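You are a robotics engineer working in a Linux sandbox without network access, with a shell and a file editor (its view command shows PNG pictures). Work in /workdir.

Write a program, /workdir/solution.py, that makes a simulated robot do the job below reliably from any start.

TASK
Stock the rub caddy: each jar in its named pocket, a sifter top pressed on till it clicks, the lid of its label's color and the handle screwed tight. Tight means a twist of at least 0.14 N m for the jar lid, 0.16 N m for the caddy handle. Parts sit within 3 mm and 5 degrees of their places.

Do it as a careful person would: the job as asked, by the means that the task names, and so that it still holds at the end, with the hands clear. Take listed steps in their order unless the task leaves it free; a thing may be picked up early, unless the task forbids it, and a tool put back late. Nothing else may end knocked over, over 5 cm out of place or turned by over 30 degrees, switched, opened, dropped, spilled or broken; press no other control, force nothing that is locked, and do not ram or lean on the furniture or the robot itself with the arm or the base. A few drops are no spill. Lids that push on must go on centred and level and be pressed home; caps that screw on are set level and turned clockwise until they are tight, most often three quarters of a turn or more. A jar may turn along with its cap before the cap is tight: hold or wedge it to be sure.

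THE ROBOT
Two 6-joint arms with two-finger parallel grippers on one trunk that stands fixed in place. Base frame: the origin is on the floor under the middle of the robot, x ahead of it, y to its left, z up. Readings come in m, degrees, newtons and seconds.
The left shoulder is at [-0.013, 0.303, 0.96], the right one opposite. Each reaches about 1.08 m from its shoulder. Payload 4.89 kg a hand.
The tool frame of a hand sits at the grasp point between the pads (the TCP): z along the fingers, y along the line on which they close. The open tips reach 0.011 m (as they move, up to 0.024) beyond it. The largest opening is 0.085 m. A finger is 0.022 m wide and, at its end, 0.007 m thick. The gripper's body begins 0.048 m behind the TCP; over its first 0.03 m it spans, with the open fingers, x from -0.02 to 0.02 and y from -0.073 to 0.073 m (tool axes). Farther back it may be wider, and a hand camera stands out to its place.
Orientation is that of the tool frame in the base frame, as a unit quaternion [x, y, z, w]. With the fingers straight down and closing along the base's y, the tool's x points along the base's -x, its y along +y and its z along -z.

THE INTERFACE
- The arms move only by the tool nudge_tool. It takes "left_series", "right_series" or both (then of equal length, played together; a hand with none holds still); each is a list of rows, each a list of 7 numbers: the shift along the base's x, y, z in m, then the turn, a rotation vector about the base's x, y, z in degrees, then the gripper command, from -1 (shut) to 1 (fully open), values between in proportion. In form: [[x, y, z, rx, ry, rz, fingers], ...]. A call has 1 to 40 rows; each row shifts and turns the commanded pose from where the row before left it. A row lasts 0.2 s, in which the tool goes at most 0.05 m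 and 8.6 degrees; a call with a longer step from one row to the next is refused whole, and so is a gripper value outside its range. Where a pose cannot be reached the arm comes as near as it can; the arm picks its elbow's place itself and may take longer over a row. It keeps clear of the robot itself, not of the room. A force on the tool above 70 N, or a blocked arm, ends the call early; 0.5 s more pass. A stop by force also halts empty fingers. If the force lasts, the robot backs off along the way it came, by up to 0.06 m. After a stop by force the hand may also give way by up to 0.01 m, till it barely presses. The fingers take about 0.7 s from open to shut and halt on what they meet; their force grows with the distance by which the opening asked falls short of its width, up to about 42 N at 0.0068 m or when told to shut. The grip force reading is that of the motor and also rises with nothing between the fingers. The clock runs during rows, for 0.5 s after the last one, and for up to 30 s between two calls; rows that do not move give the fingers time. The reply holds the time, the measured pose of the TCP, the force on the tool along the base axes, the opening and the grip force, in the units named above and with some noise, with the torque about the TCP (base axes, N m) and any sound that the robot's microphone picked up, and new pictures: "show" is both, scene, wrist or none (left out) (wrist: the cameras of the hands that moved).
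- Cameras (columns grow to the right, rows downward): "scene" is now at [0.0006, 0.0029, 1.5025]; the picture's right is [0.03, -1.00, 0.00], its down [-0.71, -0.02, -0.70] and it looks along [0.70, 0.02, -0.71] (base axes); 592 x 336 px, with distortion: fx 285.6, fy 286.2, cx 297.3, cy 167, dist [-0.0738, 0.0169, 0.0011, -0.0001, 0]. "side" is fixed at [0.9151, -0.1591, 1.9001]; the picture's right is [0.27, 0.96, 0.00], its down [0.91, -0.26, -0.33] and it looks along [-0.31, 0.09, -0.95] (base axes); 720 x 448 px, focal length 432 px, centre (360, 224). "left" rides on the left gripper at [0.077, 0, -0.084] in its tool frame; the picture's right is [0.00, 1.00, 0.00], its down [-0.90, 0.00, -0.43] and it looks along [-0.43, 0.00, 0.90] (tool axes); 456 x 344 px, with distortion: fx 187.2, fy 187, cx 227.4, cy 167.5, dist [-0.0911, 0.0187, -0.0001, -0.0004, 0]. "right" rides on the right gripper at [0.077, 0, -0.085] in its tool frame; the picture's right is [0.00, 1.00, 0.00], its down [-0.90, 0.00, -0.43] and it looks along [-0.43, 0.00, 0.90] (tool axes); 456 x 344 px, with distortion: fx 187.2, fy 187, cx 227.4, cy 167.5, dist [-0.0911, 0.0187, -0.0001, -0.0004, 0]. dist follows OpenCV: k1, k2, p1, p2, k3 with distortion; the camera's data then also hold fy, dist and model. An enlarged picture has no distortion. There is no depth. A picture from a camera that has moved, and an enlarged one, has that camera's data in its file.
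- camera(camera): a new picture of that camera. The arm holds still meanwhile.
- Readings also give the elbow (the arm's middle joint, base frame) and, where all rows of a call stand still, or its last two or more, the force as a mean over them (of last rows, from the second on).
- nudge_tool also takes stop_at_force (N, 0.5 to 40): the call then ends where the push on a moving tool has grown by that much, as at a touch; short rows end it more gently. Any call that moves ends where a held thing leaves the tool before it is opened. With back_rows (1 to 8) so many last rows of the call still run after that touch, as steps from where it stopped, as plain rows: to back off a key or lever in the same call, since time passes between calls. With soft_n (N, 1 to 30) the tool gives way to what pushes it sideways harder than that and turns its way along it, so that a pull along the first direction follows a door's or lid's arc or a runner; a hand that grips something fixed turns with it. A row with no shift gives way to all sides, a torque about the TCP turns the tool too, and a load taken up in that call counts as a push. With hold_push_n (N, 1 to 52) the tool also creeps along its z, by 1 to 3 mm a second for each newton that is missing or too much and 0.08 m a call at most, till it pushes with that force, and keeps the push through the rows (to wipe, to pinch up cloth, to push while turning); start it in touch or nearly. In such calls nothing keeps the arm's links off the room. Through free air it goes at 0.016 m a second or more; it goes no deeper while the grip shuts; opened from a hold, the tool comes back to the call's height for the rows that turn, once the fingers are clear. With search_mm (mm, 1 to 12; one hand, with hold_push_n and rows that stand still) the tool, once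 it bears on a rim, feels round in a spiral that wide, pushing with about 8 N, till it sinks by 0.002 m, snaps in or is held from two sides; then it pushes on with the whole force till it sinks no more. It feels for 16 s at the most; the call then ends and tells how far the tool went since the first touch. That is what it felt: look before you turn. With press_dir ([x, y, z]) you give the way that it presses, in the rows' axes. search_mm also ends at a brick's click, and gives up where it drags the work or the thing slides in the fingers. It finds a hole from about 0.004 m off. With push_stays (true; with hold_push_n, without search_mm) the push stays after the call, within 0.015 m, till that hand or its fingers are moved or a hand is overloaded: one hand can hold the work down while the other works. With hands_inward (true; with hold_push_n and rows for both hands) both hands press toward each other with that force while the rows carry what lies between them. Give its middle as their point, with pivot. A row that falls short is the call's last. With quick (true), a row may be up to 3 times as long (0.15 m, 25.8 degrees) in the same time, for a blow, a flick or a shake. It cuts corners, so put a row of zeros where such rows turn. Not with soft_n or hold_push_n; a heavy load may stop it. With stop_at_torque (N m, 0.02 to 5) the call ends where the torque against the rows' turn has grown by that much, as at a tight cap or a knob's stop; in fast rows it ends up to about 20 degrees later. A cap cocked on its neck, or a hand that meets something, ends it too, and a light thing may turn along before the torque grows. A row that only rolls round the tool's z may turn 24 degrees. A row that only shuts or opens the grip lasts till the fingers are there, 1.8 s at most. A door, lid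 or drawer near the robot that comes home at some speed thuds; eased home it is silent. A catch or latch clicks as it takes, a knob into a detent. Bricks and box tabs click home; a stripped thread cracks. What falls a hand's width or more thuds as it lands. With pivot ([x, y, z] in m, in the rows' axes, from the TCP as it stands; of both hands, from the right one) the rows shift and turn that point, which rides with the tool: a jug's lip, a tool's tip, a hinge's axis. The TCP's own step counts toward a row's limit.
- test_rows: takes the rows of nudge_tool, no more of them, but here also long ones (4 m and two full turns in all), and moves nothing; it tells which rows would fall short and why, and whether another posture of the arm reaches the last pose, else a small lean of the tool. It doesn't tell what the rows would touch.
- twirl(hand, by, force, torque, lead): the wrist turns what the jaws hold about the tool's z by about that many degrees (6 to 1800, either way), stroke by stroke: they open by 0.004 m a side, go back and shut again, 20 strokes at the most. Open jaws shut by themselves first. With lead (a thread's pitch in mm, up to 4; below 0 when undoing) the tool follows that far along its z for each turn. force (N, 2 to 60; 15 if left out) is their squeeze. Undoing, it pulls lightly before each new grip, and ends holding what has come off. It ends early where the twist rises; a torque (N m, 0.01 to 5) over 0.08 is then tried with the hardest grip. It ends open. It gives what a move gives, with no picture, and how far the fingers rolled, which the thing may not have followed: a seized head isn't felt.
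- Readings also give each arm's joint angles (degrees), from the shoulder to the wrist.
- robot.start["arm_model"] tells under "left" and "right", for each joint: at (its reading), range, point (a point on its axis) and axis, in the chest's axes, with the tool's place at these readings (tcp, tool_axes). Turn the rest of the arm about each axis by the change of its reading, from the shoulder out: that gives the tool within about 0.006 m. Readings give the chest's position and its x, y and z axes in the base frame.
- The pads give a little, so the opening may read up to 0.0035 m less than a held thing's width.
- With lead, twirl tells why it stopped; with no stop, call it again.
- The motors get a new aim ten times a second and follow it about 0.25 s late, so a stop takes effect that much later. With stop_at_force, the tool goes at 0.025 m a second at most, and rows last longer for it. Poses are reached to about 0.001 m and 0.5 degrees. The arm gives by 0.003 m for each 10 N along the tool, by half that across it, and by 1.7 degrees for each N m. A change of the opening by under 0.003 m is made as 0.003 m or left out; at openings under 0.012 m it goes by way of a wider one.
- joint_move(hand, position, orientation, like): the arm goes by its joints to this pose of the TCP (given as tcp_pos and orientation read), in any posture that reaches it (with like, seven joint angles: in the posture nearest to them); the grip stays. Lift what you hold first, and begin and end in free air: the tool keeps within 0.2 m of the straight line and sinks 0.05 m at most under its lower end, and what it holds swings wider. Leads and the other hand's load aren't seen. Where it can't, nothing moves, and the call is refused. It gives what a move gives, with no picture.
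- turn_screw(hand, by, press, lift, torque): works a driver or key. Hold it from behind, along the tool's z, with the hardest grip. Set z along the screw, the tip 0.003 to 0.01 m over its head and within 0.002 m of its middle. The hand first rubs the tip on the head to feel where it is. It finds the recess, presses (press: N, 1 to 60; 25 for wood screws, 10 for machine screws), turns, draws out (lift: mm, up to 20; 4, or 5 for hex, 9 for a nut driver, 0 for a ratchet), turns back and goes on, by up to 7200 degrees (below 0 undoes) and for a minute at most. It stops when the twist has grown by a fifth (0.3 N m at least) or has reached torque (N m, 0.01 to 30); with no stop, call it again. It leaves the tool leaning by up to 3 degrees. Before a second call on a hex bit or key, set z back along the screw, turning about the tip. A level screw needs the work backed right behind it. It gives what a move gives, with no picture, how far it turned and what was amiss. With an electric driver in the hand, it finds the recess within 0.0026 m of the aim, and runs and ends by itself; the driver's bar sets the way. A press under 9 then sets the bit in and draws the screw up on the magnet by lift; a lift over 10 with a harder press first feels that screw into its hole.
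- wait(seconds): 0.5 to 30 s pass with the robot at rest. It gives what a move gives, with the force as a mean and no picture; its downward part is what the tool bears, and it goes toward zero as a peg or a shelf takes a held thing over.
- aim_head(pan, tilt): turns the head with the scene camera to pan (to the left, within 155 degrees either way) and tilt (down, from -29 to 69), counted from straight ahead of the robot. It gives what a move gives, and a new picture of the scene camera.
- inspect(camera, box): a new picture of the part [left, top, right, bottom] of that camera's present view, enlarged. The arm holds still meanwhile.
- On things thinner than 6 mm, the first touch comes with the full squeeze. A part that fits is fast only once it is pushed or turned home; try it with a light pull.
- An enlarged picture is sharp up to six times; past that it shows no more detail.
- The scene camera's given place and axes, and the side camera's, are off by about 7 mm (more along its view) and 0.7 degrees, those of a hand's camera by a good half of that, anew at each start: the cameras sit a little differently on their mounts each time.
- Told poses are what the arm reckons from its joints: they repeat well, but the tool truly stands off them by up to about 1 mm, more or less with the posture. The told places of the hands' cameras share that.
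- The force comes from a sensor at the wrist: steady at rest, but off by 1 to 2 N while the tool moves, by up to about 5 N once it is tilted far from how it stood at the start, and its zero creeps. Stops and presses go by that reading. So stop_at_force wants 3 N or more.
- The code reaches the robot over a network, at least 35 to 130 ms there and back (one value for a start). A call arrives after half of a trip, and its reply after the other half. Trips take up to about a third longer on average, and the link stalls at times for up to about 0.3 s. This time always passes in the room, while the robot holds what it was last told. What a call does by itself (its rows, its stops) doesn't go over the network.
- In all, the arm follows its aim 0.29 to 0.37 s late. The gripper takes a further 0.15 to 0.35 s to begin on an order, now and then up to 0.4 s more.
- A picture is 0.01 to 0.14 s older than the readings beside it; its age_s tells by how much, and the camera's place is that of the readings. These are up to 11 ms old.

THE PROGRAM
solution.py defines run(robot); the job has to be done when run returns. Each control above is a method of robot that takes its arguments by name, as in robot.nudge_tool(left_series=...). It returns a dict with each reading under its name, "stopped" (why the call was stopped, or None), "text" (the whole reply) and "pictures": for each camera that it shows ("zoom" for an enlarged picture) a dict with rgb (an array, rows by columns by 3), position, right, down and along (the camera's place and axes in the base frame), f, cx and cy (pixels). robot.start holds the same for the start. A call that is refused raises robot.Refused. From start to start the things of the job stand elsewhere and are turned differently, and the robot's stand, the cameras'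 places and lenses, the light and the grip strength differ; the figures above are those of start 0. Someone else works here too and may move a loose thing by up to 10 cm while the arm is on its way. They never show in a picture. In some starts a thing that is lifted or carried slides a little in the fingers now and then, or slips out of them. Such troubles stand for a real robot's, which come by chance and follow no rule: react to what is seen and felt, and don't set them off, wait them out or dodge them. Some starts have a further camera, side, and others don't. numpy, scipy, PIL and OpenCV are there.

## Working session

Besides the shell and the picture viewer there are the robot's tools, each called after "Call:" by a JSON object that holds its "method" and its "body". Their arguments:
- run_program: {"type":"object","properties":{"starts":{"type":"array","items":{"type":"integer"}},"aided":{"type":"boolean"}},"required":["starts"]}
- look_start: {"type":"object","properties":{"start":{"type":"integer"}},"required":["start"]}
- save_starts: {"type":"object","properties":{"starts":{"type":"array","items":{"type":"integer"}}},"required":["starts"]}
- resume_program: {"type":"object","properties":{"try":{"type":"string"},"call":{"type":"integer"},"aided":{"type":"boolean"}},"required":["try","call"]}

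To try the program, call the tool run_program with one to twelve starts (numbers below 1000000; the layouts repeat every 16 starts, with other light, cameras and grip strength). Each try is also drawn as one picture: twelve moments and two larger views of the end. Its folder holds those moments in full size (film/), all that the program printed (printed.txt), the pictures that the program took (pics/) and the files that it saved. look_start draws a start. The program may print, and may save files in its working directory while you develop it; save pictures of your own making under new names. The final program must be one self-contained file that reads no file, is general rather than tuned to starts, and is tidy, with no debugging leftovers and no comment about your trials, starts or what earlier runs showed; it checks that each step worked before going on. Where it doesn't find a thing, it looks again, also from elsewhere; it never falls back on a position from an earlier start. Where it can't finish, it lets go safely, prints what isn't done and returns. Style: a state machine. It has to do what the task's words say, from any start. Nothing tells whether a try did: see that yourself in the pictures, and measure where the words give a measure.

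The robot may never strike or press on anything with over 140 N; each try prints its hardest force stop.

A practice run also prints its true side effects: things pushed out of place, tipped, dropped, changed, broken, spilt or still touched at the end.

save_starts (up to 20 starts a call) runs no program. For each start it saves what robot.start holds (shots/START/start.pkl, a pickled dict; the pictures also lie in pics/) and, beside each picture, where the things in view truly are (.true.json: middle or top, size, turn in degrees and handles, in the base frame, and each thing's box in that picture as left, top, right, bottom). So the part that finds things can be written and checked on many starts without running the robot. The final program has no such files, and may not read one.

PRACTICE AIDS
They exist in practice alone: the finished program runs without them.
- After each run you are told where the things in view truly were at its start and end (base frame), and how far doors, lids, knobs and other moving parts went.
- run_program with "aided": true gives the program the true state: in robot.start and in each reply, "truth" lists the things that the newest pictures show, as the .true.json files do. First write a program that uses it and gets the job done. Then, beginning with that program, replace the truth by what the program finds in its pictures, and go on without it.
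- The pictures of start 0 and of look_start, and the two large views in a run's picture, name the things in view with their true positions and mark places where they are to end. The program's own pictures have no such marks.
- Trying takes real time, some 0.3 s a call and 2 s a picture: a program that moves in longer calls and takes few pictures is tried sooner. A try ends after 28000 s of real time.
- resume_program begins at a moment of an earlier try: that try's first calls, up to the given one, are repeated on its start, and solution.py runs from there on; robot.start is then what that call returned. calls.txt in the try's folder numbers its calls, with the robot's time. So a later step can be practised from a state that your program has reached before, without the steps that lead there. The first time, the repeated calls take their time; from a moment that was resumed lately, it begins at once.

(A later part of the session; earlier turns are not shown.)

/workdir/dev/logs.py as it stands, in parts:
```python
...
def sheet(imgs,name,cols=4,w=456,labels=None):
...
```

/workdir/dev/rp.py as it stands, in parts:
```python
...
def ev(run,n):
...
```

Call:
{"method": "run_program", "body": {"starts": [0,8,14]}}

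```text
start 0: the program ran to its end; ended at 10 s after 5 calls; force stops 0; side effects: none; picture: runs/033_start0/film.png
truly, at the start (base frame, m): rub caddy middle [0.891, -0.1, 0.935], turned -90.0 degrees; beef rub jar middle [0.691, -0.34, 0.958], turned 68.0 degrees; pork rub jar middle [0.74, 0.071, 0.958], turned 132.0 degrees; chicken rub jar middle [0.814, -0.336, 0.958], turned -101.0 degrees; lamb rub jar middle [0.857, 0.134, 0.958], turned -3.0 degrees; sifter top middle [0.994, -0.015, 0.914], turned 171.0 degrees; jar lid middle [0.669, -0.133, 0.92], turned 100.0 degrees; sifter top middle [0.791, -0.026, 0.914], turned -120.0 degrees; jar lid middle [0.752, -0.174, 0.92], turned -14.0 degrees; sifter top middle [0.912, -0.333, 0.914], turned -77.0 degrees; jar lid middle [0.705, -0.257, 0.92], turned -147.0 degrees; sifter top middle [0.624, -0.256, 0.915], turned -4.0 degrees; jar lid middle [0.696, -0.06, 0.92], turned -70.0 degrees; caddy handle middle [0.803, -0.232, 0.925], turned 88.0 degrees
truly, at the end (base frame, m): rub caddy middle [0.891, -0.1, 0.935], turned -90.0 degrees; beef rub jar middle [0.691, -0.34, 0.958], turned 68.0 degrees; pork rub jar middle [0.74, 0.071, 0.958], turned 132.0 degrees; chicken rub jar middle [0.814, -0.336, 0.958], turned -101.0 degrees; lamb rub jar middle [0.857, 0.134, 0.958], turned -3.0 degrees; sifter top middle [0.994, -0.015, 0.914], turned 171.0 degrees; jar lid middle [0.669, -0.133, 0.92], turned 100.0 degrees; sifter top middle [0.791, -0.026, 0.914], turned -120.0 degrees; jar lid middle [0.752, -0.174, 0.92], turned -14.0 degrees; sifter top middle [0.912, -0.333, 0.914], turned -77.0 degrees; jar lid middle [0.705, -0.257, 0.92], turned -147.0 degrees; sifter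 top middle [0.624, -0.256, 0.915], turned -4.0 degrees; jar lid middle [0.696, -0.06, 0.92], turned -70.0 degrees; caddy handle middle [0.803, -0.232, 0.925], turned 88.0 degrees

start 8: the program ran to its end; ended at 10 s after 5 calls; force stops 0; side effects: none; picture: runs/033_start8/film.png
truly, at the start (base frame, m): rub caddy middle [0.618, 0.615, 0.935], turned -46.0 degrees; beef rub jar middle [0.832, 0.426, 0.958], turned -48.0 degrees; pork rub jar middle [0.483, 0.813, 0.958], turned -6.0 degrees; chicken rub jar middle [0.714, 0.228, 0.958], turned -19.0 degrees; lamb rub jar middle [0.216, 0.615, 0.958], turned 16.0 degrees; sifter top middle [0.29, 0.65, 0.914], turned -17.0 degrees; jar lid middle [0.355, 0.729, 0.92], turned -48.0 degrees; sifter top middle [0.427, 0.557, 0.914], turned -6.0 degrees; jar lid middle [0.505, 0.37, 0.92], turned 17.0 degrees; sifter top middle [0.672, 0.392, 0.914], turned 156.0 degrees; jar lid middle [0.621, 0.251, 0.92], turned 23.0 degrees; sifter top middle [0.418, 0.663, 0.914], turned 79.0 degrees; jar lid middle [0.363, 0.517, 0.92], turned -9.0 degrees; caddy handle middle [0.524, 0.466, 0.925], turned -47.0 degrees; dish cloth middle [0.233, 0.899, 0.911], its own corners [[0.27, 0.68, 0.911], [0.445, 0.927, 0.911], [0.201, 1.108, 0.911], [0.026, 0.861, 0.911]], 100% lying open; lid middle [0.495, 1.061, 1.137], turned -35.0 degrees
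truly, at the end (base frame, m): rub caddy middle [0.618, 0.615, 0.935], turned -46.0 degrees; beef rub jar middle [0.832, 0.426, 0.958], turned -48.0 degrees; pork rub jar middle [0.483, 0.813, 0.958], turned -6.0 degrees; chicken rub jar middle [0.714, 0.228, 0.958], turned -19.0 degrees; lamb rub jar middle [0.216, 0.615, 0.958], turned 16.0 degrees; sifter top middle [0.29, 0.65, 0.914], turned -17.0 degrees; jar lid middle [0.355, 0.729, 0.92], turned -48.0 degrees; sifter top middle [0.427, 0.557, 0.914], turned -6.0 degrees; jar lid middle [0.505, 0.37, 0.92], turned 17.0 degrees; sifter top middle [0.672, 0.392, 0.914], turned 156.0 degrees; jar lid middle [0.621, 0.251, 0.92], turned 23.0 degrees; sifter top middle [0.418, 0.663, 0.914], turned 79.0 degrees; jar lid middle [0.363, 0.517, 0.92], turned -9.0 degrees; caddy handle middle [0.524, 0.466, 0.925], turned -47.0 degrees; dish cloth middle [0.233, 0.899, 0.911], its own corners [[0.27, 0.68, 0.911], [0.445, 0.927, 0.911], [0.201, 1.108, 0.911], [0.026, 0.861, 0.911]], 100% lying open; lid middle [0.495, 1.061, 1.137], turned -35.0 degrees

start 14: the program ran to its end; ended at 11 s after 5 calls; force stops 0; side effects: none; picture: runs/033_start14/film.png
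truly, at the start (base frame, m): rub caddy middle [0.669, -0.582, 0.935], turned -127.0 degrees; beef rub jar middle [0.204, -0.768, 0.958], turned 101.0 degrees; pork rub jar middle [0.588, -0.425, 0.958], turned 117.0 degrees; chicken rub jar middle [0.222, -0.609, 0.958], turned 37.0 degrees; lamb rub jar middle [0.673, -0.353, 0.958], turned -119.0 degrees; sifter top middle [0.446, -0.608, 0.914], turned 117.0 degrees; jar lid middle [0.476, -0.391, 0.92], turned 168.0 degrees; sifter top middle [0.534, -0.558, 0.914], turned 150.0 degrees; jar lid middle [0.56, -0.246, 0.92], turned -151.0 degrees; sifter top middle [0.48, -0.52, 0.914], turned 138.0 degrees; jar lid middle [0.333, -0.667, 0.92], turned 161.0 degrees; sifter top middle [0.364, -0.545, 0.914], turned 109.0 degrees; jar lid middle [0.63, -0.199, 0.92], turned 102.0 degrees; caddy handle middle [0.431, -0.731, 0.925], turned -64.0 degrees
truly, at the end (base frame, m): rub caddy middle [0.669, -0.582, 0.935], turned -127.0 degrees; beef rub jar middle [0.204, -0.768, 0.958], turned 101.0 degrees; pork rub jar middle [0.588, -0.425, 0.958], turned 117.0 degrees; chicken rub jar middle [0.222, -0.609, 0.958], turned 37.0 degrees; lamb rub jar middle [0.673, -0.353, 0.958], turned -119.0 degrees; sifter top middle [0.446, -0.608, 0.914], turned 117.0 degrees; jar lid middle [0.476, -0.391, 0.92], turned 168.0 degrees; sifter top middle [0.534, -0.558, 0.914], turned 150.0 degrees; jar lid middle [0.56, -0.246, 0.92], turned -151.0 degrees; sifter top middle [0.48, -0.52, 0.914], turned 138.0 degrees; jar lid middle [0.333, -0.667, 0.92], turned 161.0 degrees; sifter top middle [0.364, -0.545, 0.914], turned 109.0 degrees; jar lid middle [0.63, -0.199, 0.92], turned 102.0 degrees; caddy handle middle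 [0.431, -0.731, 0.925], turned -64.0 degrees
```

```bash
cd /workdir; python - <<'E'
import cv2,numpy as np
ims=[cv2.imread(f'runs/033_start{s}/pano.png') for s in (0,8,14)]
cv2.imwrite('view/a.png',cv2.resize(np.vstack(ims),None,fx=.62,fy=.62,interpolation=cv2.INTER_AREA))
E
```

```text
(no output)
```

View /workdir/view/a.png

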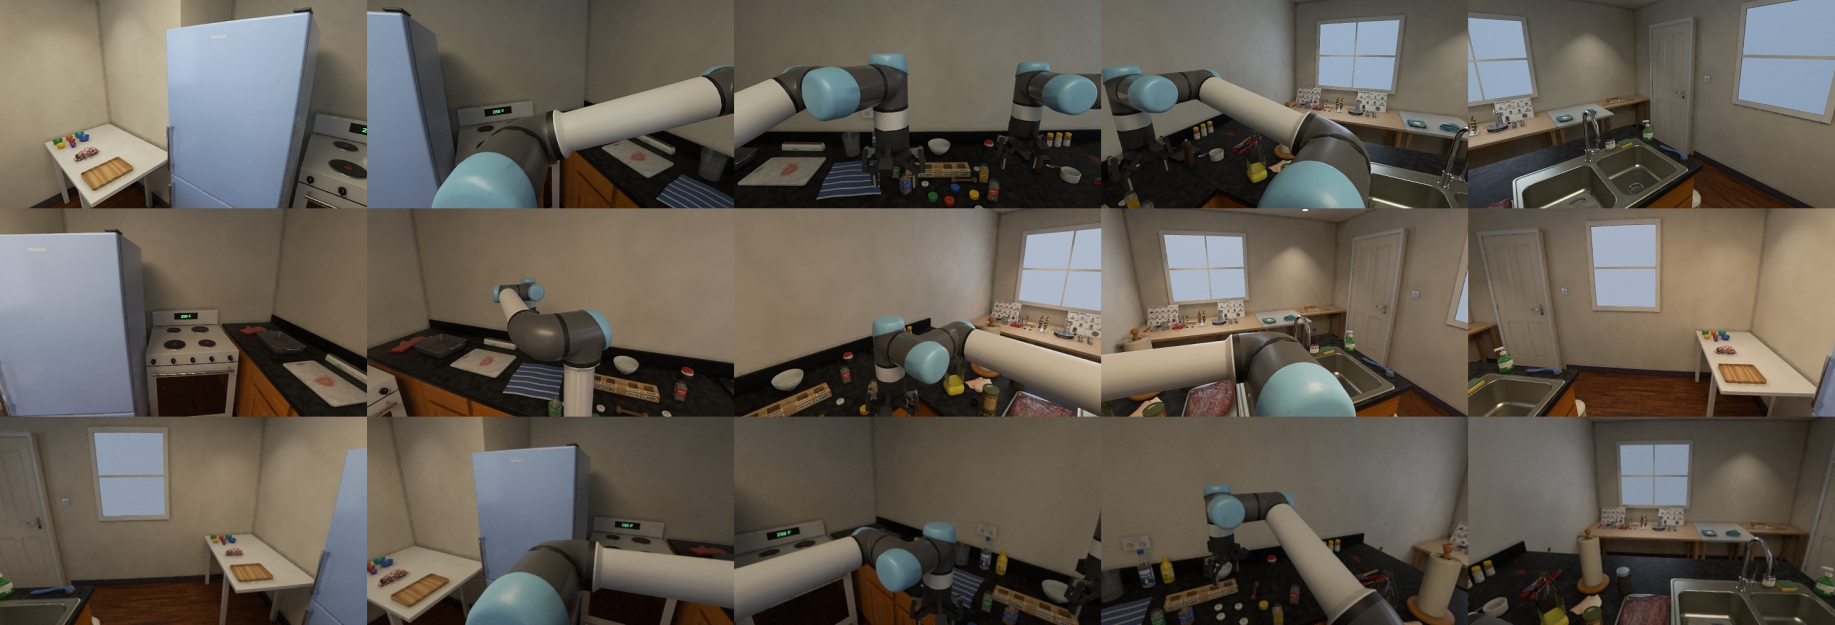

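```bash
cd /workdir; grep -v "loose\|scan\|any_gone" runs/032_start336/out.txt | cut -c1-170 | head -120
```

```text
  e001 c4 caddy_from_head 1.6s: caddy  [895. -98. 910.] y270 p0.0 r0 s0.90 err [3.8 2.2 0. ] dy 0.2 tilt 0
  e002 c6 caddy_near 1.5s: caddy  [ 891. -100.  910.] y270 p0.0 r0 s0.84 err [0.3 0.3 0. ] dy -0.1 tilt 0
  e003 c18 calibrate 1.2s: caddy  [ 891. -100.  910.] y270 p0.0 r0 s0.91 err [ 0.2 -0.   0. ] dy -0.0 tilt 0 [ 0.5  1.3  6.3  1.8 -2.7 -0.2]
  e006 c61 calibrate 1.2s: caddy  [891. -99. 910.] y270 p0.0 r0 s0.90 err [0.5 0.5 0. ] dy 0.4 tilt 0 [  1.1  -5.5   2.9   1.4   5.5 -11.5]
  e009 c76 measure 0.2s: sifter  [995. -15. 910.] y44 p0.0 r7 s0.92 err [ 0.9 -0.4  0.5] dy 0.0 tilt 0
  e010 c81 measure_grip 0.2s: sifter  [784. -92. 947.] y30 p-4.1 r0 s0.92 err [ 0.  -0.6  0.4] dy 0.0 tilt 4 d [ 2.1 -0.2  1.9]
  e012 c89 measure 0.1s: jar blue [741.  71. 910.] y42 p0.0 r0 s1.00 err [0.8 0.1 0.5] dy -0.4 tilt 0
[drop] jar blue after 0 of 12 rows
[  108 s] the jar of pocket PORK: the part has slipped out of the fingers
  e017 c151 measure 0.1s: jar yellow [ 815. -337.  910.] y-101 p0.0 r0 s1.00 err [ 1.1 -0.7  0.5] dy -0.2 tilt 0
[drop] jar yellow after 0 of 11 rows
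[  168 s] the jar of pocket CHICKEN: the part has slipped out of the fingers
  e022 c209 measure 0.1s: jar green [858. 134. 910.] y86 p0.0 r0 s0.99 err [ 1.1 -0.   0.5] dy -0.6 tilt 0
[drop] jar green after 5 of 17 rows
[  233 s] the jar of pocket LAMB: the part has slipped out of the fingers
  e027 c266 measure 0.1s: jar red [ 692. -341.  910.] y-112 p0.0 r0 s0.99 err [ 0.9 -0.6  0.5] dy -0.1 tilt 0
[drop] jar red after 12 of 17 rows
[  293 s] the jar of pocket BEEF: the part has slipped out of the fingers
  e038 c413 measure 0.3s: jar red [806. -95. 932.] y37 p90.0 r0 s0.76 err [1.  0.7 0. ] dy 0.3 tilt 90
  e039 c418 measure_grip 0.1s: None
[  527 s] the jar of pocket BEEF: stood up
  e050 c555 measure 0.1s: jar blue [741.  71. 910.] y42 p0.0 r0 s1.00 err [0.8 0.9 0.5] dy -0.4 tilt 0
  e051 c562 measure_grip 0.1s: jar blue [898. -42. 959.] y0 p-0.3 r0 s1.00 err [ 0.7 -0.  -0.1] dy 0.4 tilt 0 d [0.1 0.1 0. ]
  e052 c564 measure_caddy 0.5s: caddy  [ 891. -100.  910.] y270 p0.0 r0 s0.89 err [0.3 0.  0.3] dy -0.1 tilt 0
  e053 c571 measure_seated 0.1s: jar blue [898. -43. 922.] y270 p0.0 r0 s1.00 err [ 0.3 -0.5  0.9] dy -0.2 tilt 0
[  741 s] the jar of pocket PORK: done
```

View /workdir/runs/032_start336/film.png

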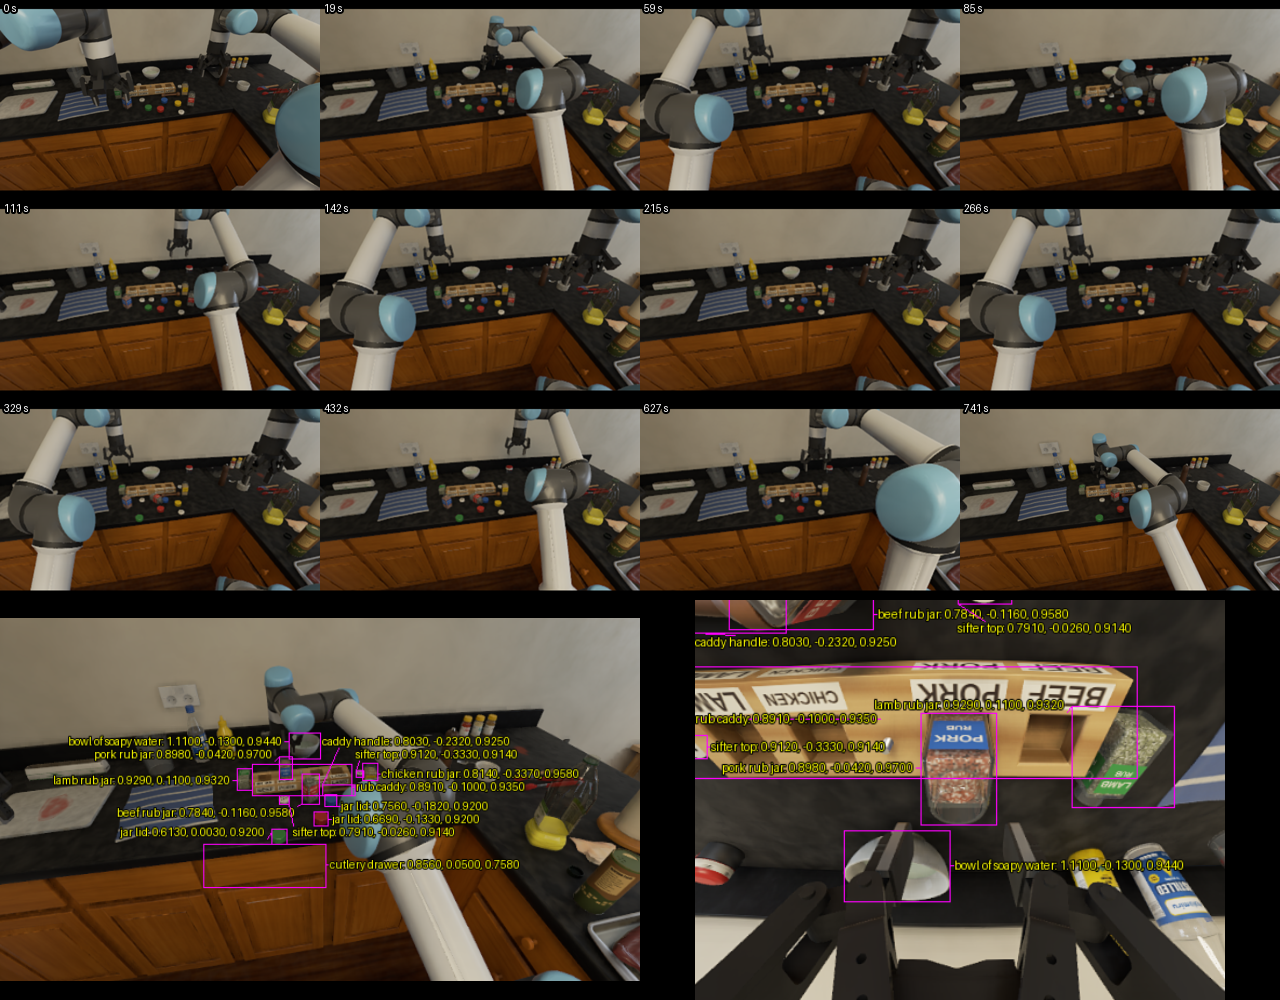

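```bash
cd /workdir; grep -v "loose\|scan\|any_gone" runs/032_start2010/out.txt | cut -c1-150 | head -150 | awk 'NR<75 || /^\[/'
```

```text
  e001 c4 caddy_from_head 1.4s: caddy  [870. -81. 910.] y276 p0.0 r0 s0.92 err [-0.9  9.1  0. ] dy 0.5 tilt 0
  e002 c6 caddy_near 1.5s: caddy  [873. -90. 910.] y275 p0.0 r0 s0.77 err [ 1.7 -0.1  0. ] dy -0.6 tilt 0
  e003 c18 calibrate 1.2s: caddy  [870. -89. 910.] y276 p0.0 r0 s0.86 err [-0.9  1.2  0. ] dy 0.0 tilt 0 [ 4.  -0.2  2.6  3.3 -2.2 -8.6]
  e006 c58 calibrate 1.2s: caddy  [870. -89. 910.] y276 p0.0 r0 s0.83 err [-1.2  0.8  0. ] dy 0.1 tilt 0 [ -3.   -2.4   0.5   4.3  -0.9 -15. ]
  e009 c70 measure 0.1s: jar blue [894. 146. 910.] y75 p0.0 r0 s1.00 err [-1.9 -0.1  0.5] dy -0.1 tilt 0
[drop] jar blue after 4 of 11 rows
[   69 s] the jar of pocket PORK: the part has slipped out of the fingers
  e014 c125 measure 0.7s: jar blue [871. 180. 941.] y-55 p90.0 r-45 s0.67 err [-3.4  3.6  1.1] dy -0.2 tilt 89
  e015 c130 measure_grip 0.1s: None
[  131 s] the jar of pocket PORK: stood up
  e020 c183 measure 0.1s: jar green [640. 157. 910.] y49 p0.0 r0 s0.97 err [-0.5  1.9  0.5] dy 0.2 tilt 0
[drop] jar green after 4 of 18 rows
[  185 s] the jar of pocket LAMB: the part has slipped out of the fingers
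  e025 c241 measure 0.1s: jar yellow [ 744. -317.  910.] y-98 p0.0 r0 s1.00 err [0.1 1.4 0.5] dy 0.2 tilt 0
[drop] jar yellow after 8 of 12 rows
[  241 s] the jar of pocket CHICKEN: the part has slipped out of the fingers
[survey] 12 of 13
  e036 c376 measure 0.1s: jar red [ 800. -392.  910.] y-60 p0.0 r0 s1.00 err [1.  1.4 0.5] dy -0.2 tilt 0
[drop] jar red after 0 of 17 rows
[  425 s] the jar of pocket BEEF: the part has slipped out of the fingers
[survey] 12 of 13
  e047 c513 measure 0.1s: jar green [640. 157. 910.] y50 p0.0 r0 s0.97 err [-0.4  1.3  0.5] dy 0.9 tilt 0
  e048 c520 measure_grip 0.7s: jar green [ 891. -222.  959.] y6 p0.2 r0 s0.97 err [ 0.7  0.7 -0.6] dy 0.1 tilt 0 d [ 0.6 -0.3  0.2]
  e049 c522 measure_caddy 0.4s: caddy  [870. -89. 910.] y276 p0.0 r0 s0.56 err [-1.2  1.2 -0.2] dy 0.0 tilt 0
[  609 s] the jar of pocket LAMB: stopped 10.5 mm above its seat
  e050 c529 measure_grip 0.7s: jar green [ 890. -221.  960.] y6 p-0.2 r0 s0.97 err [ 0.6  1.  -0.3] dy 0.1 tilt 0 d [0.1 0.2 0.1]
  e051 c531 measure_caddy 0.6s: caddy  [870. -89. 910.] y276 p0.0 r0 s0.55 err [-1.2  1.3 -0.1] dy -0.1 tilt 0
[  619 s] the jar of pocket LAMB: stopped 9.9 mm above its seat
  e052 c538 measure_grip 0.8s: jar green [ 891. -221.  960.] y6 p0.4 r0 s0.97 err [ 0.2  0.9 -0.5] dy 0.1 tilt 1 d [-0.3  0.2  0.2]
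  e053 c540 measure_caddy 0.4s: caddy  [870. -89. 910.] y276 p0.0 r0 s0.57 err [-1.1  1.4 -0.4] dy -0.1 tilt 0
[  626 s] the jar of pocket LAMB: stopped 10.8 mm above its seat
  e054 c545 measure_grip 0.9s: jar green [ 890. -222.  959.] y6 p-0.4 r0 s0.97 err [ 0.4  1.1 -1.1] dy 0.1 tilt 0 d [ 0.3 -0.   0.3]
  e055 c547 measure_caddy 0.4s: caddy  [869. -89. 910.] y276 p0.0 r0 s0.55 err [-1.7 -0.1  0.5] dy -0.1 tilt 0
[  635 s] the jar of pocket LAMB: stopped 17.9 mm above its seat
  e056 c554 measure_grip 0.7s: jar green [ 890. -223.  960.] y6 p0.1 r0 s0.97 err [ 1.3  1.  -1.7] dy 0.1 tilt 1 d [ 0.2  0.3 -0.1]
  e057 c556 measure_caddy 0.4s: caddy  [869. -89. 910.] y276 p0.0 r0 s0.55 err [-0.9 -0.5  0.4] dy -0.1 tilt 0
[  645 s] the jar of pocket LAMB: stopped 8.7 mm above its seat
  e058 c563 measure_grip 0.6s: jar green [ 890. -223.  960.] y6 p0.3 r0 s0.97 err [ 0.6  1.  -0.3] dy 0.1 tilt 0 d [-0.3 -0.3 -0.7]
  e059 c565 measure_caddy 0.4s: caddy  [869. -90. 910.] y276 p0.0 r0 s0.54 err [-0.7 -0.5  0.4] dy -0.1 tilt 0
[  652 s] the jar of pocket LAMB: stopped 17.8 mm above its seat
  e060 c570 measure_grip 0.9s: jar green [ 889. -222.  961.] y6 p-0.1 r0 s0.97 err [0.3 0.9 0.3] dy 0.1 tilt 0 d [-0.1  0.5 -0.2]
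  e061 c572 measure_caddy 0.5s: caddy  [868. -89. 911.] y276 p0.0 r0 s0.56 err [-1.5  0.5  0.6] dy 0.6 tilt 0
[  661 s] the jar of pocket LAMB: stopped 9.5 mm above its seat
  e062 c579 measure_grip 1.0s: jar green [ 889. -223.  959.] y6 p0.5 r0 s0.97 err [ 0.8  1.  -0.3] dy 0.1 tilt 1 d [ 0.3 -0.7  0.5]
  e063 c581 measure_caddy 0.6s: caddy  [868. -90. 910.] y276 p0.0 r0 s0.54 err [-1.6  0.4  0.2] dy 0.7 tilt 0
[  669 s] the jar of pocket LAMB: stopped 7.2 mm above its seat
  e064 c586 measure_grip 0.6s: jar green [ 889. -223.  961.] y6 p-0.2 r0 s0.97 err [ 0.9  0.9 -0.7] dy 0.1 tilt 0 d [0.1 0.4 0.5]
  e065 c588 measure_caddy 0.5s: caddy  [868. -90. 910.] y276 p0.0 r0 s0.54 err [-1.6  0.1  0.4] dy 0.7 tilt 0
[  677 s] the jar of pocket LAMB: stopped 18.5 mm above its seat
  e066 c594 measure_grip 1.0s: jar green [ 887. -223.  960.] y6 p-0.9 r0 s0.97 err [ 0.9  1.6 -0.8] dy 0.1 tilt 0 d [0.  0.2 0. ]
  e067 c596 measure_caddy 0.4s: caddy  [868. -89. 910.] y276 p0.0 r0 s0.56 err [-1.7  0.5 -0. ] dy 0.6 tilt 0
[  686 s] the jar of pocket LAMB: stopped 19.2 mm above its seat
[  688 s] the jar of pocket LAMB: it does not go on
  e068 c603 measure_grip 0.1s: jar green [ 709. -283.  952.] y-0 p0.9 r0 s0.97 err [-0.3  0.8  0.1] dy -0.0 tilt 1 d [-0.2 -0.1 -1.3]
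  e079 c739 measure 0.1s: jar red [ 802. -393.  910.] y-65 p0.0 r0 s1.00 err [0.6 1.  0.5] dy -0.0 tilt 0
  e080 c746 measure_grip 0.1s: jar red [861.  45. 959.] y6 p-0.8 r0 s1.00 err [-0.1  1.6 -1.3] dy 0.6 tilt 0 d [0.8 0.  0.7]
  e081 c748 measure_caddy 0.6s: caddy  [869. -89. 909.] y276 p0.0 r0 s0.88 err [ 0.3  1.1 -0.7] dy 0.7 tilt 0
  e082 c755 measure_seated 0.1s: jar red [863.  46. 922.] y276 p0.0 r0 s1.00 err [0.2 1.  0.3] dy 0.5 tilt 0
[  872 s] the jar of pocket BEEF: done
[  876 s] the jar of pocket CHICKEN: something has been moved
  e094 c867 measure 0.1s: None
[ 1044 s] the jar of pocket CHICKEN: the part is not where it was
  e105 c973 measure 0.1s: jar blue [660.  18. 910.] y-105 p0.0 r0 s1.00 err [-0.   1.5  0.5] dy 0.2 tilt 0
  e106 c980 measure_grip 0.1s: jar blue [870. -31. 960.] y6 p-0.6 r0 s1.00 err [ 0.9  1.3 -0.2] dy 0.7 tilt 0 d [-0.   0.1  0.2]
  e107 c982 measure_caddy 0.5s: caddy  [869. -89. 910.] y276 p0.0 r0 s0.89 err [ 0.2  1.1 -0.1] dy 0.7 tilt 0
  e108 c989 measure_seated 0.1s: jar blue [870. -30. 922.] y276 p0.0 r0 s1.00 err [-0.6  1.8  0.4] dy -0.1 tilt 0
[ 1232 s] the jar of pocket PORK: done
  e110 c993 measure 0.1s: None
[ 1236 s] the jar of pocket CHICKEN: the part is not where it was
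  e121 c1075 measure 0.1s: None
[ 1363 s] the jar of pocket CHICKEN: the part is not where it was
  e132 c1162 measure 0.1s: None
[ 1492 s] the jar of pocket CHICKEN: the part is not where it was
  e143 c1241 measure 0.1s: None
[ 1617 s] the jar of pocket CHICKEN: the part is not where it was
[ 1743 s] the jar of pocket CHICKEN: the part is not where it was
[ 1894 s] the jar of pocket LAMB: done
[ 1897 s] the jar of pocket CHICKEN: the part is not where it was
[ 1957 s] the jar of pocket CHICKEN: stood up
[ 2011 s] the jar of pocket CHICKEN: done
[cut]
```

View /workdir/runs/032_start2010/film.png

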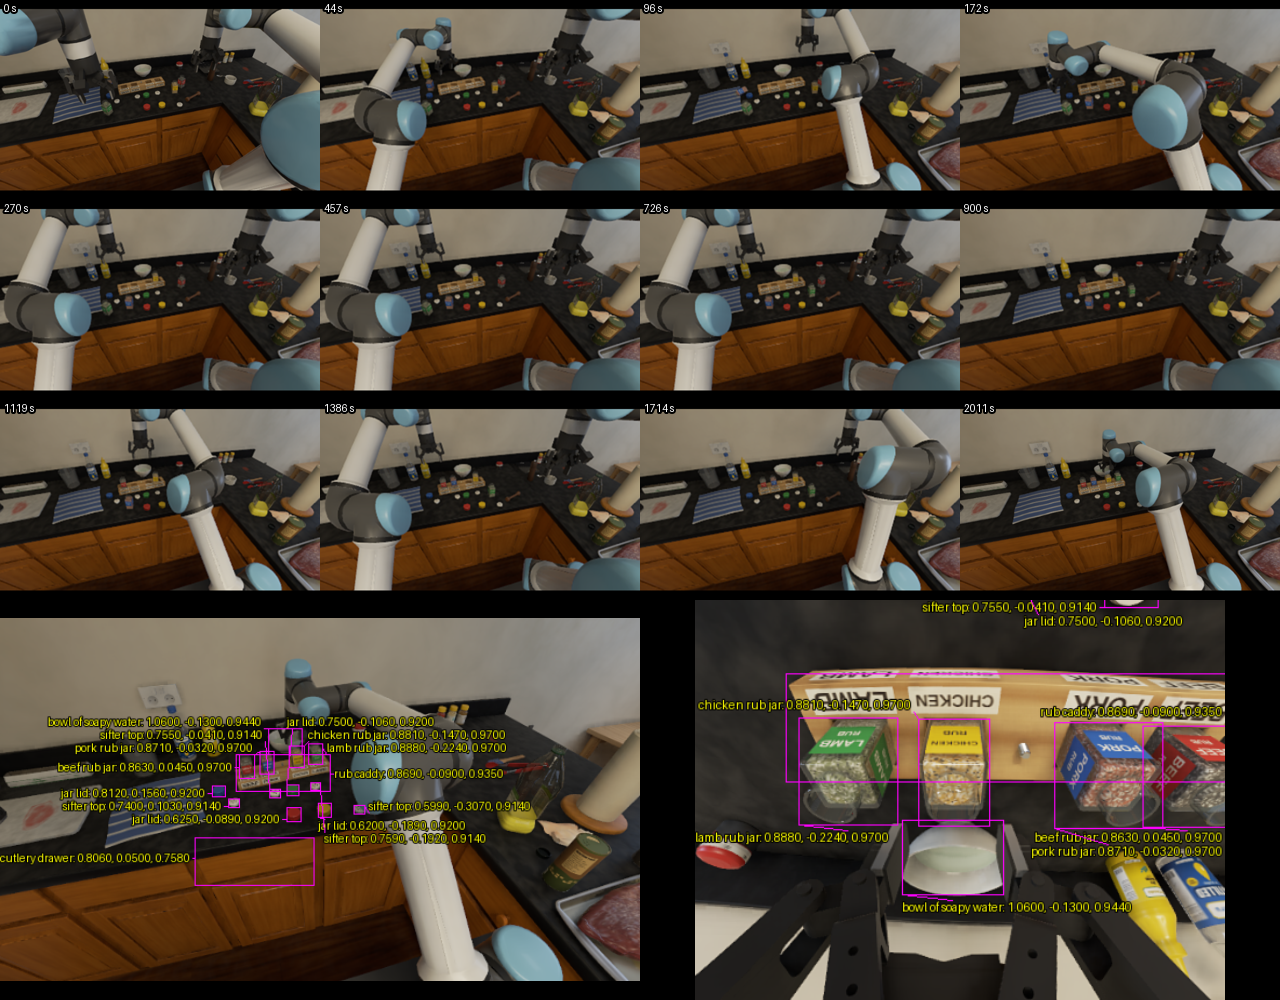

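```bash
cd /workdir/dev; cat rp.py | head -60; grep -n "jar yellow" ../runs/032_start2010/out.txt | grep loose | cut -c1-150; python - <<'E'
from rp import *
ims=[];lab=[]
for n in (49,94,110,143):
    d=ev('032_start2010',n)
    for v in d['views'][-2:]:
        ims.append((v.rgb*255).astype(np.uint8)); lab.append('%d %s'%(n,d['name']))
    print(n,[ (t['centre'],t.get('tilt'),t.get('yaw')) for t in d['truth'] if 'chicken' in t['name']])
sheet(ims,'a',3,520,lab)
E
```

```text
from lib import *
class FH(Hand):
    def __init__(s,side,reply,pose): s.side=side; s.reply=reply; s.pose=pose
def un(a):
    if isinstance(a,tuple) and a and a[0]=='Hand': return FH(a[1],a[2],un(a[3]))
    if isinstance(a,tuple) and a and a[0] in('Thing','Grip','Pose'): return getattr(S,a[0])(**a[1])
    if isinstance(a,list): return [un(x) for x in a]
    return a
def ev(run,n):
    d=pickle.load(open(f'/workdir/runs/{run}/e{n:03d}.pkl','rb')); d['args']=un(d['args']); d['result']=un(d['result'])
    for k,p in d['pics']: p['rgb']=cv2.imdecode(p['rgb'],1)
    d['n']=n; d['run']=run
    h=d['args'][0]
    if isinstance(h,Hand):
        d['views']=[]
        for k,p in d['pics']:
            v=View(p,d['mounts'].get(h.side,np.zeros(6))); at,A=h.measured(); v.paint([at+x@A.T for x in hand_hulls(h.width+.003)],v.blind,.001); d['views'].append(v)
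    return d
def evs(run,name=None):
    for f in sorted(glob.glob(f'/workdir/runs/{run}/e*.pkl')):
        if name is None or pickle.load(open(f,'rb'))['name']==name: yield ev(run,int(f[-7:-4]))
class Replay(Eyes):
    def __init__(s,d): Eyes.__init__(s,None); s.mounts=d['mounts']; s.v=list(d['views'])
    def look(s,hand,at=None,radius=0):
        if at is None: return [v for v in s.v if v.rgb.shape[1]>600][-1]
        z=[v for v in s.v if v.rgb.shape[1]<600 and np.linalg.norm(v.project(at)-[228,172])<120]
        return min(z,key=lambda v:np.linalg.norm(v.project(at)-[228,172])) if z else [v for v in s.v if v.rgb.shape[1]>600][-1] if any(v.rgb.shape[1]>600 for v in s.v) else s.v[-1]
def redo(d): return getattr(Replay(d),d['name'])(*[d['views'][0] if a==('View',) else a for a in d['args']])
def desc(t): return 'None' if t is None else '%s %s %s y%.0f p%.0f s%.2f'%(t.kind,t.colour,(t.middle*1e3).round(),t.yaw,t.pitch,t.score)
14:    loose jar yellow [ 745. -317.  910.] y-98 p0.0 r0 s0.98 err [0.9 1.5 0.5] dy -0.1 tilt 0
33:    loose jar yellow [ 745. -317.  910.] y-98 p0.0 r0 s0.98 err [0.9 1.5 0.5] dy -0.1 tilt 0
53:    loose jar yellow [ 745. -317.  910.] y-98 p0.0 r0 s0.98 err [0.9 1.5 0.5] dy -0.1 tilt 0
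73:    loose jar yellow [ 745. -317.  910.] y-98 p0.0 r0 s0.98 err [0.9 1.5 0.5] dy -0.1 tilt 0
188:    loose jar yellow [ 829. -253.  970.] y-116 p115.1 r-19 s0.58 err [  6.5 -17.8 -44.8] dy -18.6 tilt 0
217:    loose jar yellow [ 842. -191.  940.] y0 p0.1 r-98 s0.60 err [ 1.3  4.6 -5.2] dy 7.1 tilt 0
241:    loose jar yellow [ 849. -188.  931.] y-23 p4.6 r-76 s0.56 err [  4.9   9.3 -14.7] dy -16.1 tilt 0
270:    loose jar yellow [ 841. -193.  942.] y56 p-0.6 r-153 s0.60 err [ 0.7  3.6 -3.4] dy -27.0 tilt 0
293:    loose jar yellow [ 842. -193.  942.] y156 p-0.9 r107 s0.60 err [ 0.8  3.8 -3.7] dy -17.2 tilt 0
316:    loose jar yellow [ 841. -192.  942.] y59 p-0.6 r-156 s0.60 err [ 0.6  4.  -3.9] dy -24.2 tilt 0
339:    loose jar yellow [ 842. -193.  943.] y167 p-0.7 r95 s0.60 err [ 0.8  3.5 -2.7] dy -5.8 tilt 0
362:    loose jar yellow [ 843. -191.  940.] y-4 p0.4 r-94 s0.60 err [ 1.6  4.8 -5.4] dy 3.1 tilt 0
384:    loose jar yellow [ 808. -217.  932.] y34 p90.0 r0 s0.83 err [0.3 2.  0. ] dy 0.2 tilt 90
401:    loose jar yellow [ 711. -282.  910.] y60 p0.0 r0 s0.83 err [-0.4  2.   0.5] dy 0.0 tilt 0
49 [([0.845, -0.196, 0.995], 0, 85.0)]
94 [([0.841, -0.196, 0.994], 0, 83.0)]
110 [([0.841, -0.196, 0.994], 0, 83.0)]
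143 [([0.841, -0.196, 0.994], 0, 83.0)]
```

View /workdir/view/a.png

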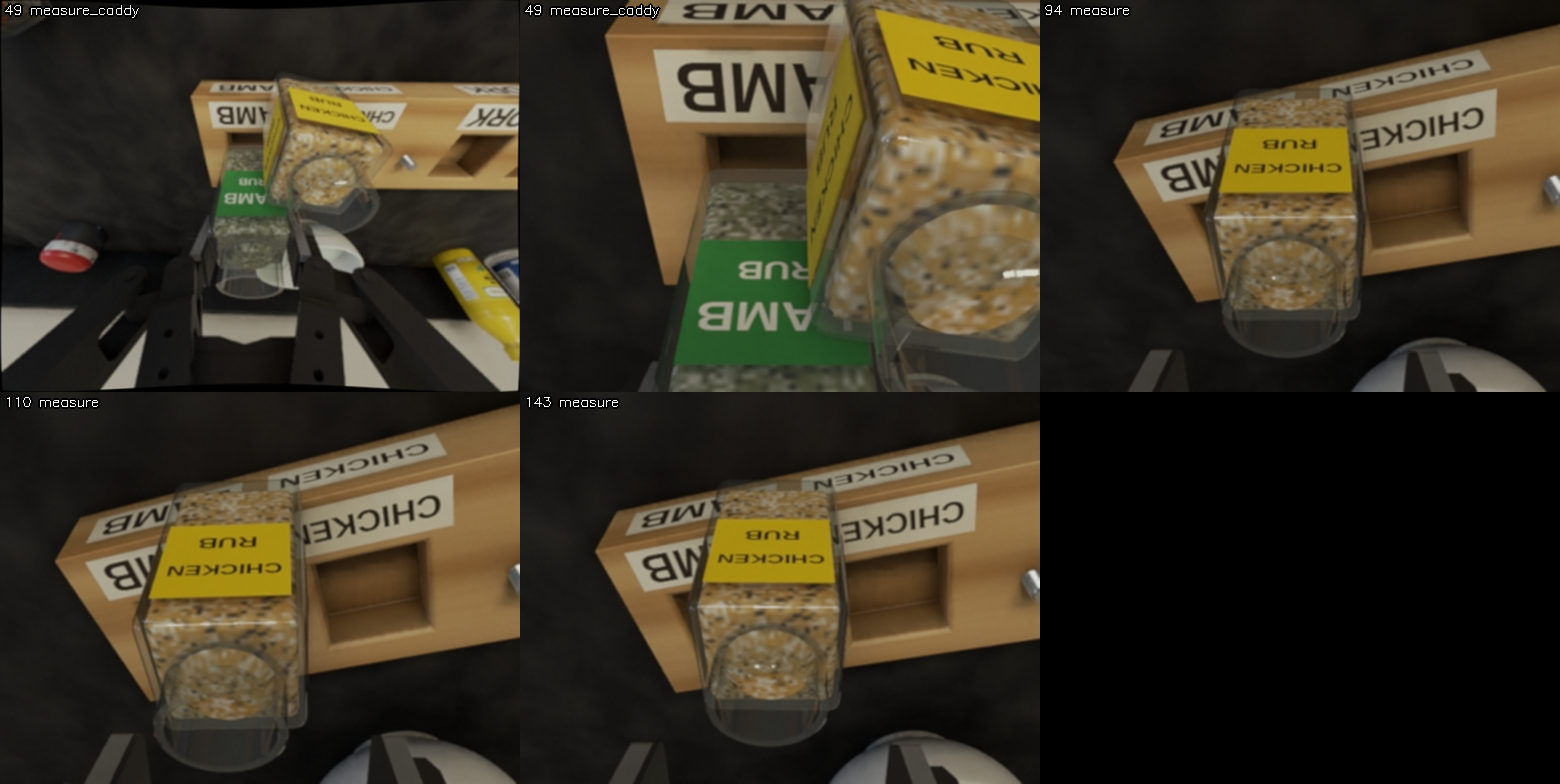

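```bash
cd /workdir; for d in runs/0{1,2,3}*; do f=$d/out.txt; [ -f $f ] || f=$d/printed.txt; [ -f $f ] || continue; grep -q "\[drop\]" $f && continue; if grep -q -i "slipped\|shifted in\|slid" $f; then echo "$d: $(grep -v '^ ' $f | grep -i -n 'slipped\|shifted in\|slid\|: done' | sed 's/the //g; s/of pocket //; s/ *s\]/]/' | awk -F: '{printf "%s:%s |", $2, $3}' | cut -c1-330)"; fi; done
```

```text
runs/020_start9: [   49] jar PORK: done |[   72] jar CHICKEN: done |[  100] jar BEEF: done |[  114] jar LAMB: part has slipped out of fingers |[  275] sifter BEEF: done |[  305] sifter PORK: done |[  333] sifter CHICKEN: done |[  414] lid CHICKEN: done |[  498] lid BEEF: done |[  586] lid PORK: done |
runs/024_start324: [   84] jar LAMB: done |[  102] jar BEEF: part has slipped out of fingers |[  158] jar PORK: done |[  181] jar CHICKEN: done |[  214] jar BEEF: done |[  245] sifter BEEF: done |[  278] sifter PORK: done |[  315] sifter CHICKEN: done |[  347] sifter LAMB: done |[  453] lid LAMB: done |[  546] lid BEEF: done |[  640] lid PORK: don
runs/027_start326: [   91] jar LAMB: done |[  115] jar CHICKEN: done |[  147] jar PORK: done |[  173] jar BEEF: done |[  214] sifter BEEF: done |[  258] sifter PORK: part has slid too far in fingers |[  321] sifter PORK: done |[  344] sifter CHICKEN: part has slid too far in fingers |[  412] sifter CHICKEN: done |[  452] sifter LAMB: done |
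runs/027_start335: [   91] jar BEEF: done |[  125] jar LAMB: done |[  151] jar PORK: done |[  179] jar CHICKEN: done |[  226] sifter BEEF: part has slid too far in fingers |[  287] sifter BEEF: done |[  376] sifter PORK: part has slid too far in fingers |[  441] sifter PORK: done |[  482] sifter CHICKEN: done |
runs/029_start2006: [   90] jar LAMB: done |[  117] jar CHICKEN: done |[  160] jar PORK: done |[  173] jar BEEF: part has slipped out of fingers |[  255] jar BEEF: done |[  290] sifter BEEF: done |[  323] sifter PORK: done |[  361] sifter CHICKEN: done |[  396] sifter LAMB: done |[  497] lid LAMB: done |[  602] lid CHICKEN: done |[  713] lid BEEF: 
runs/029_start2010: [   65] jar PORK: part has slipped out of fingers |[  116] jar LAMB: done |[  142] jar BEEF: done |[  168] jar CHICKEN: done |[  271] sifter BEEF: done |[  308] sifter CHICKEN: done |[  338] sifter LAMB: done |[  426] lid CHICKEN: done |[  513] lid LAMB: done |[  602] lid BEEF: done |[  946] handle: done |
```

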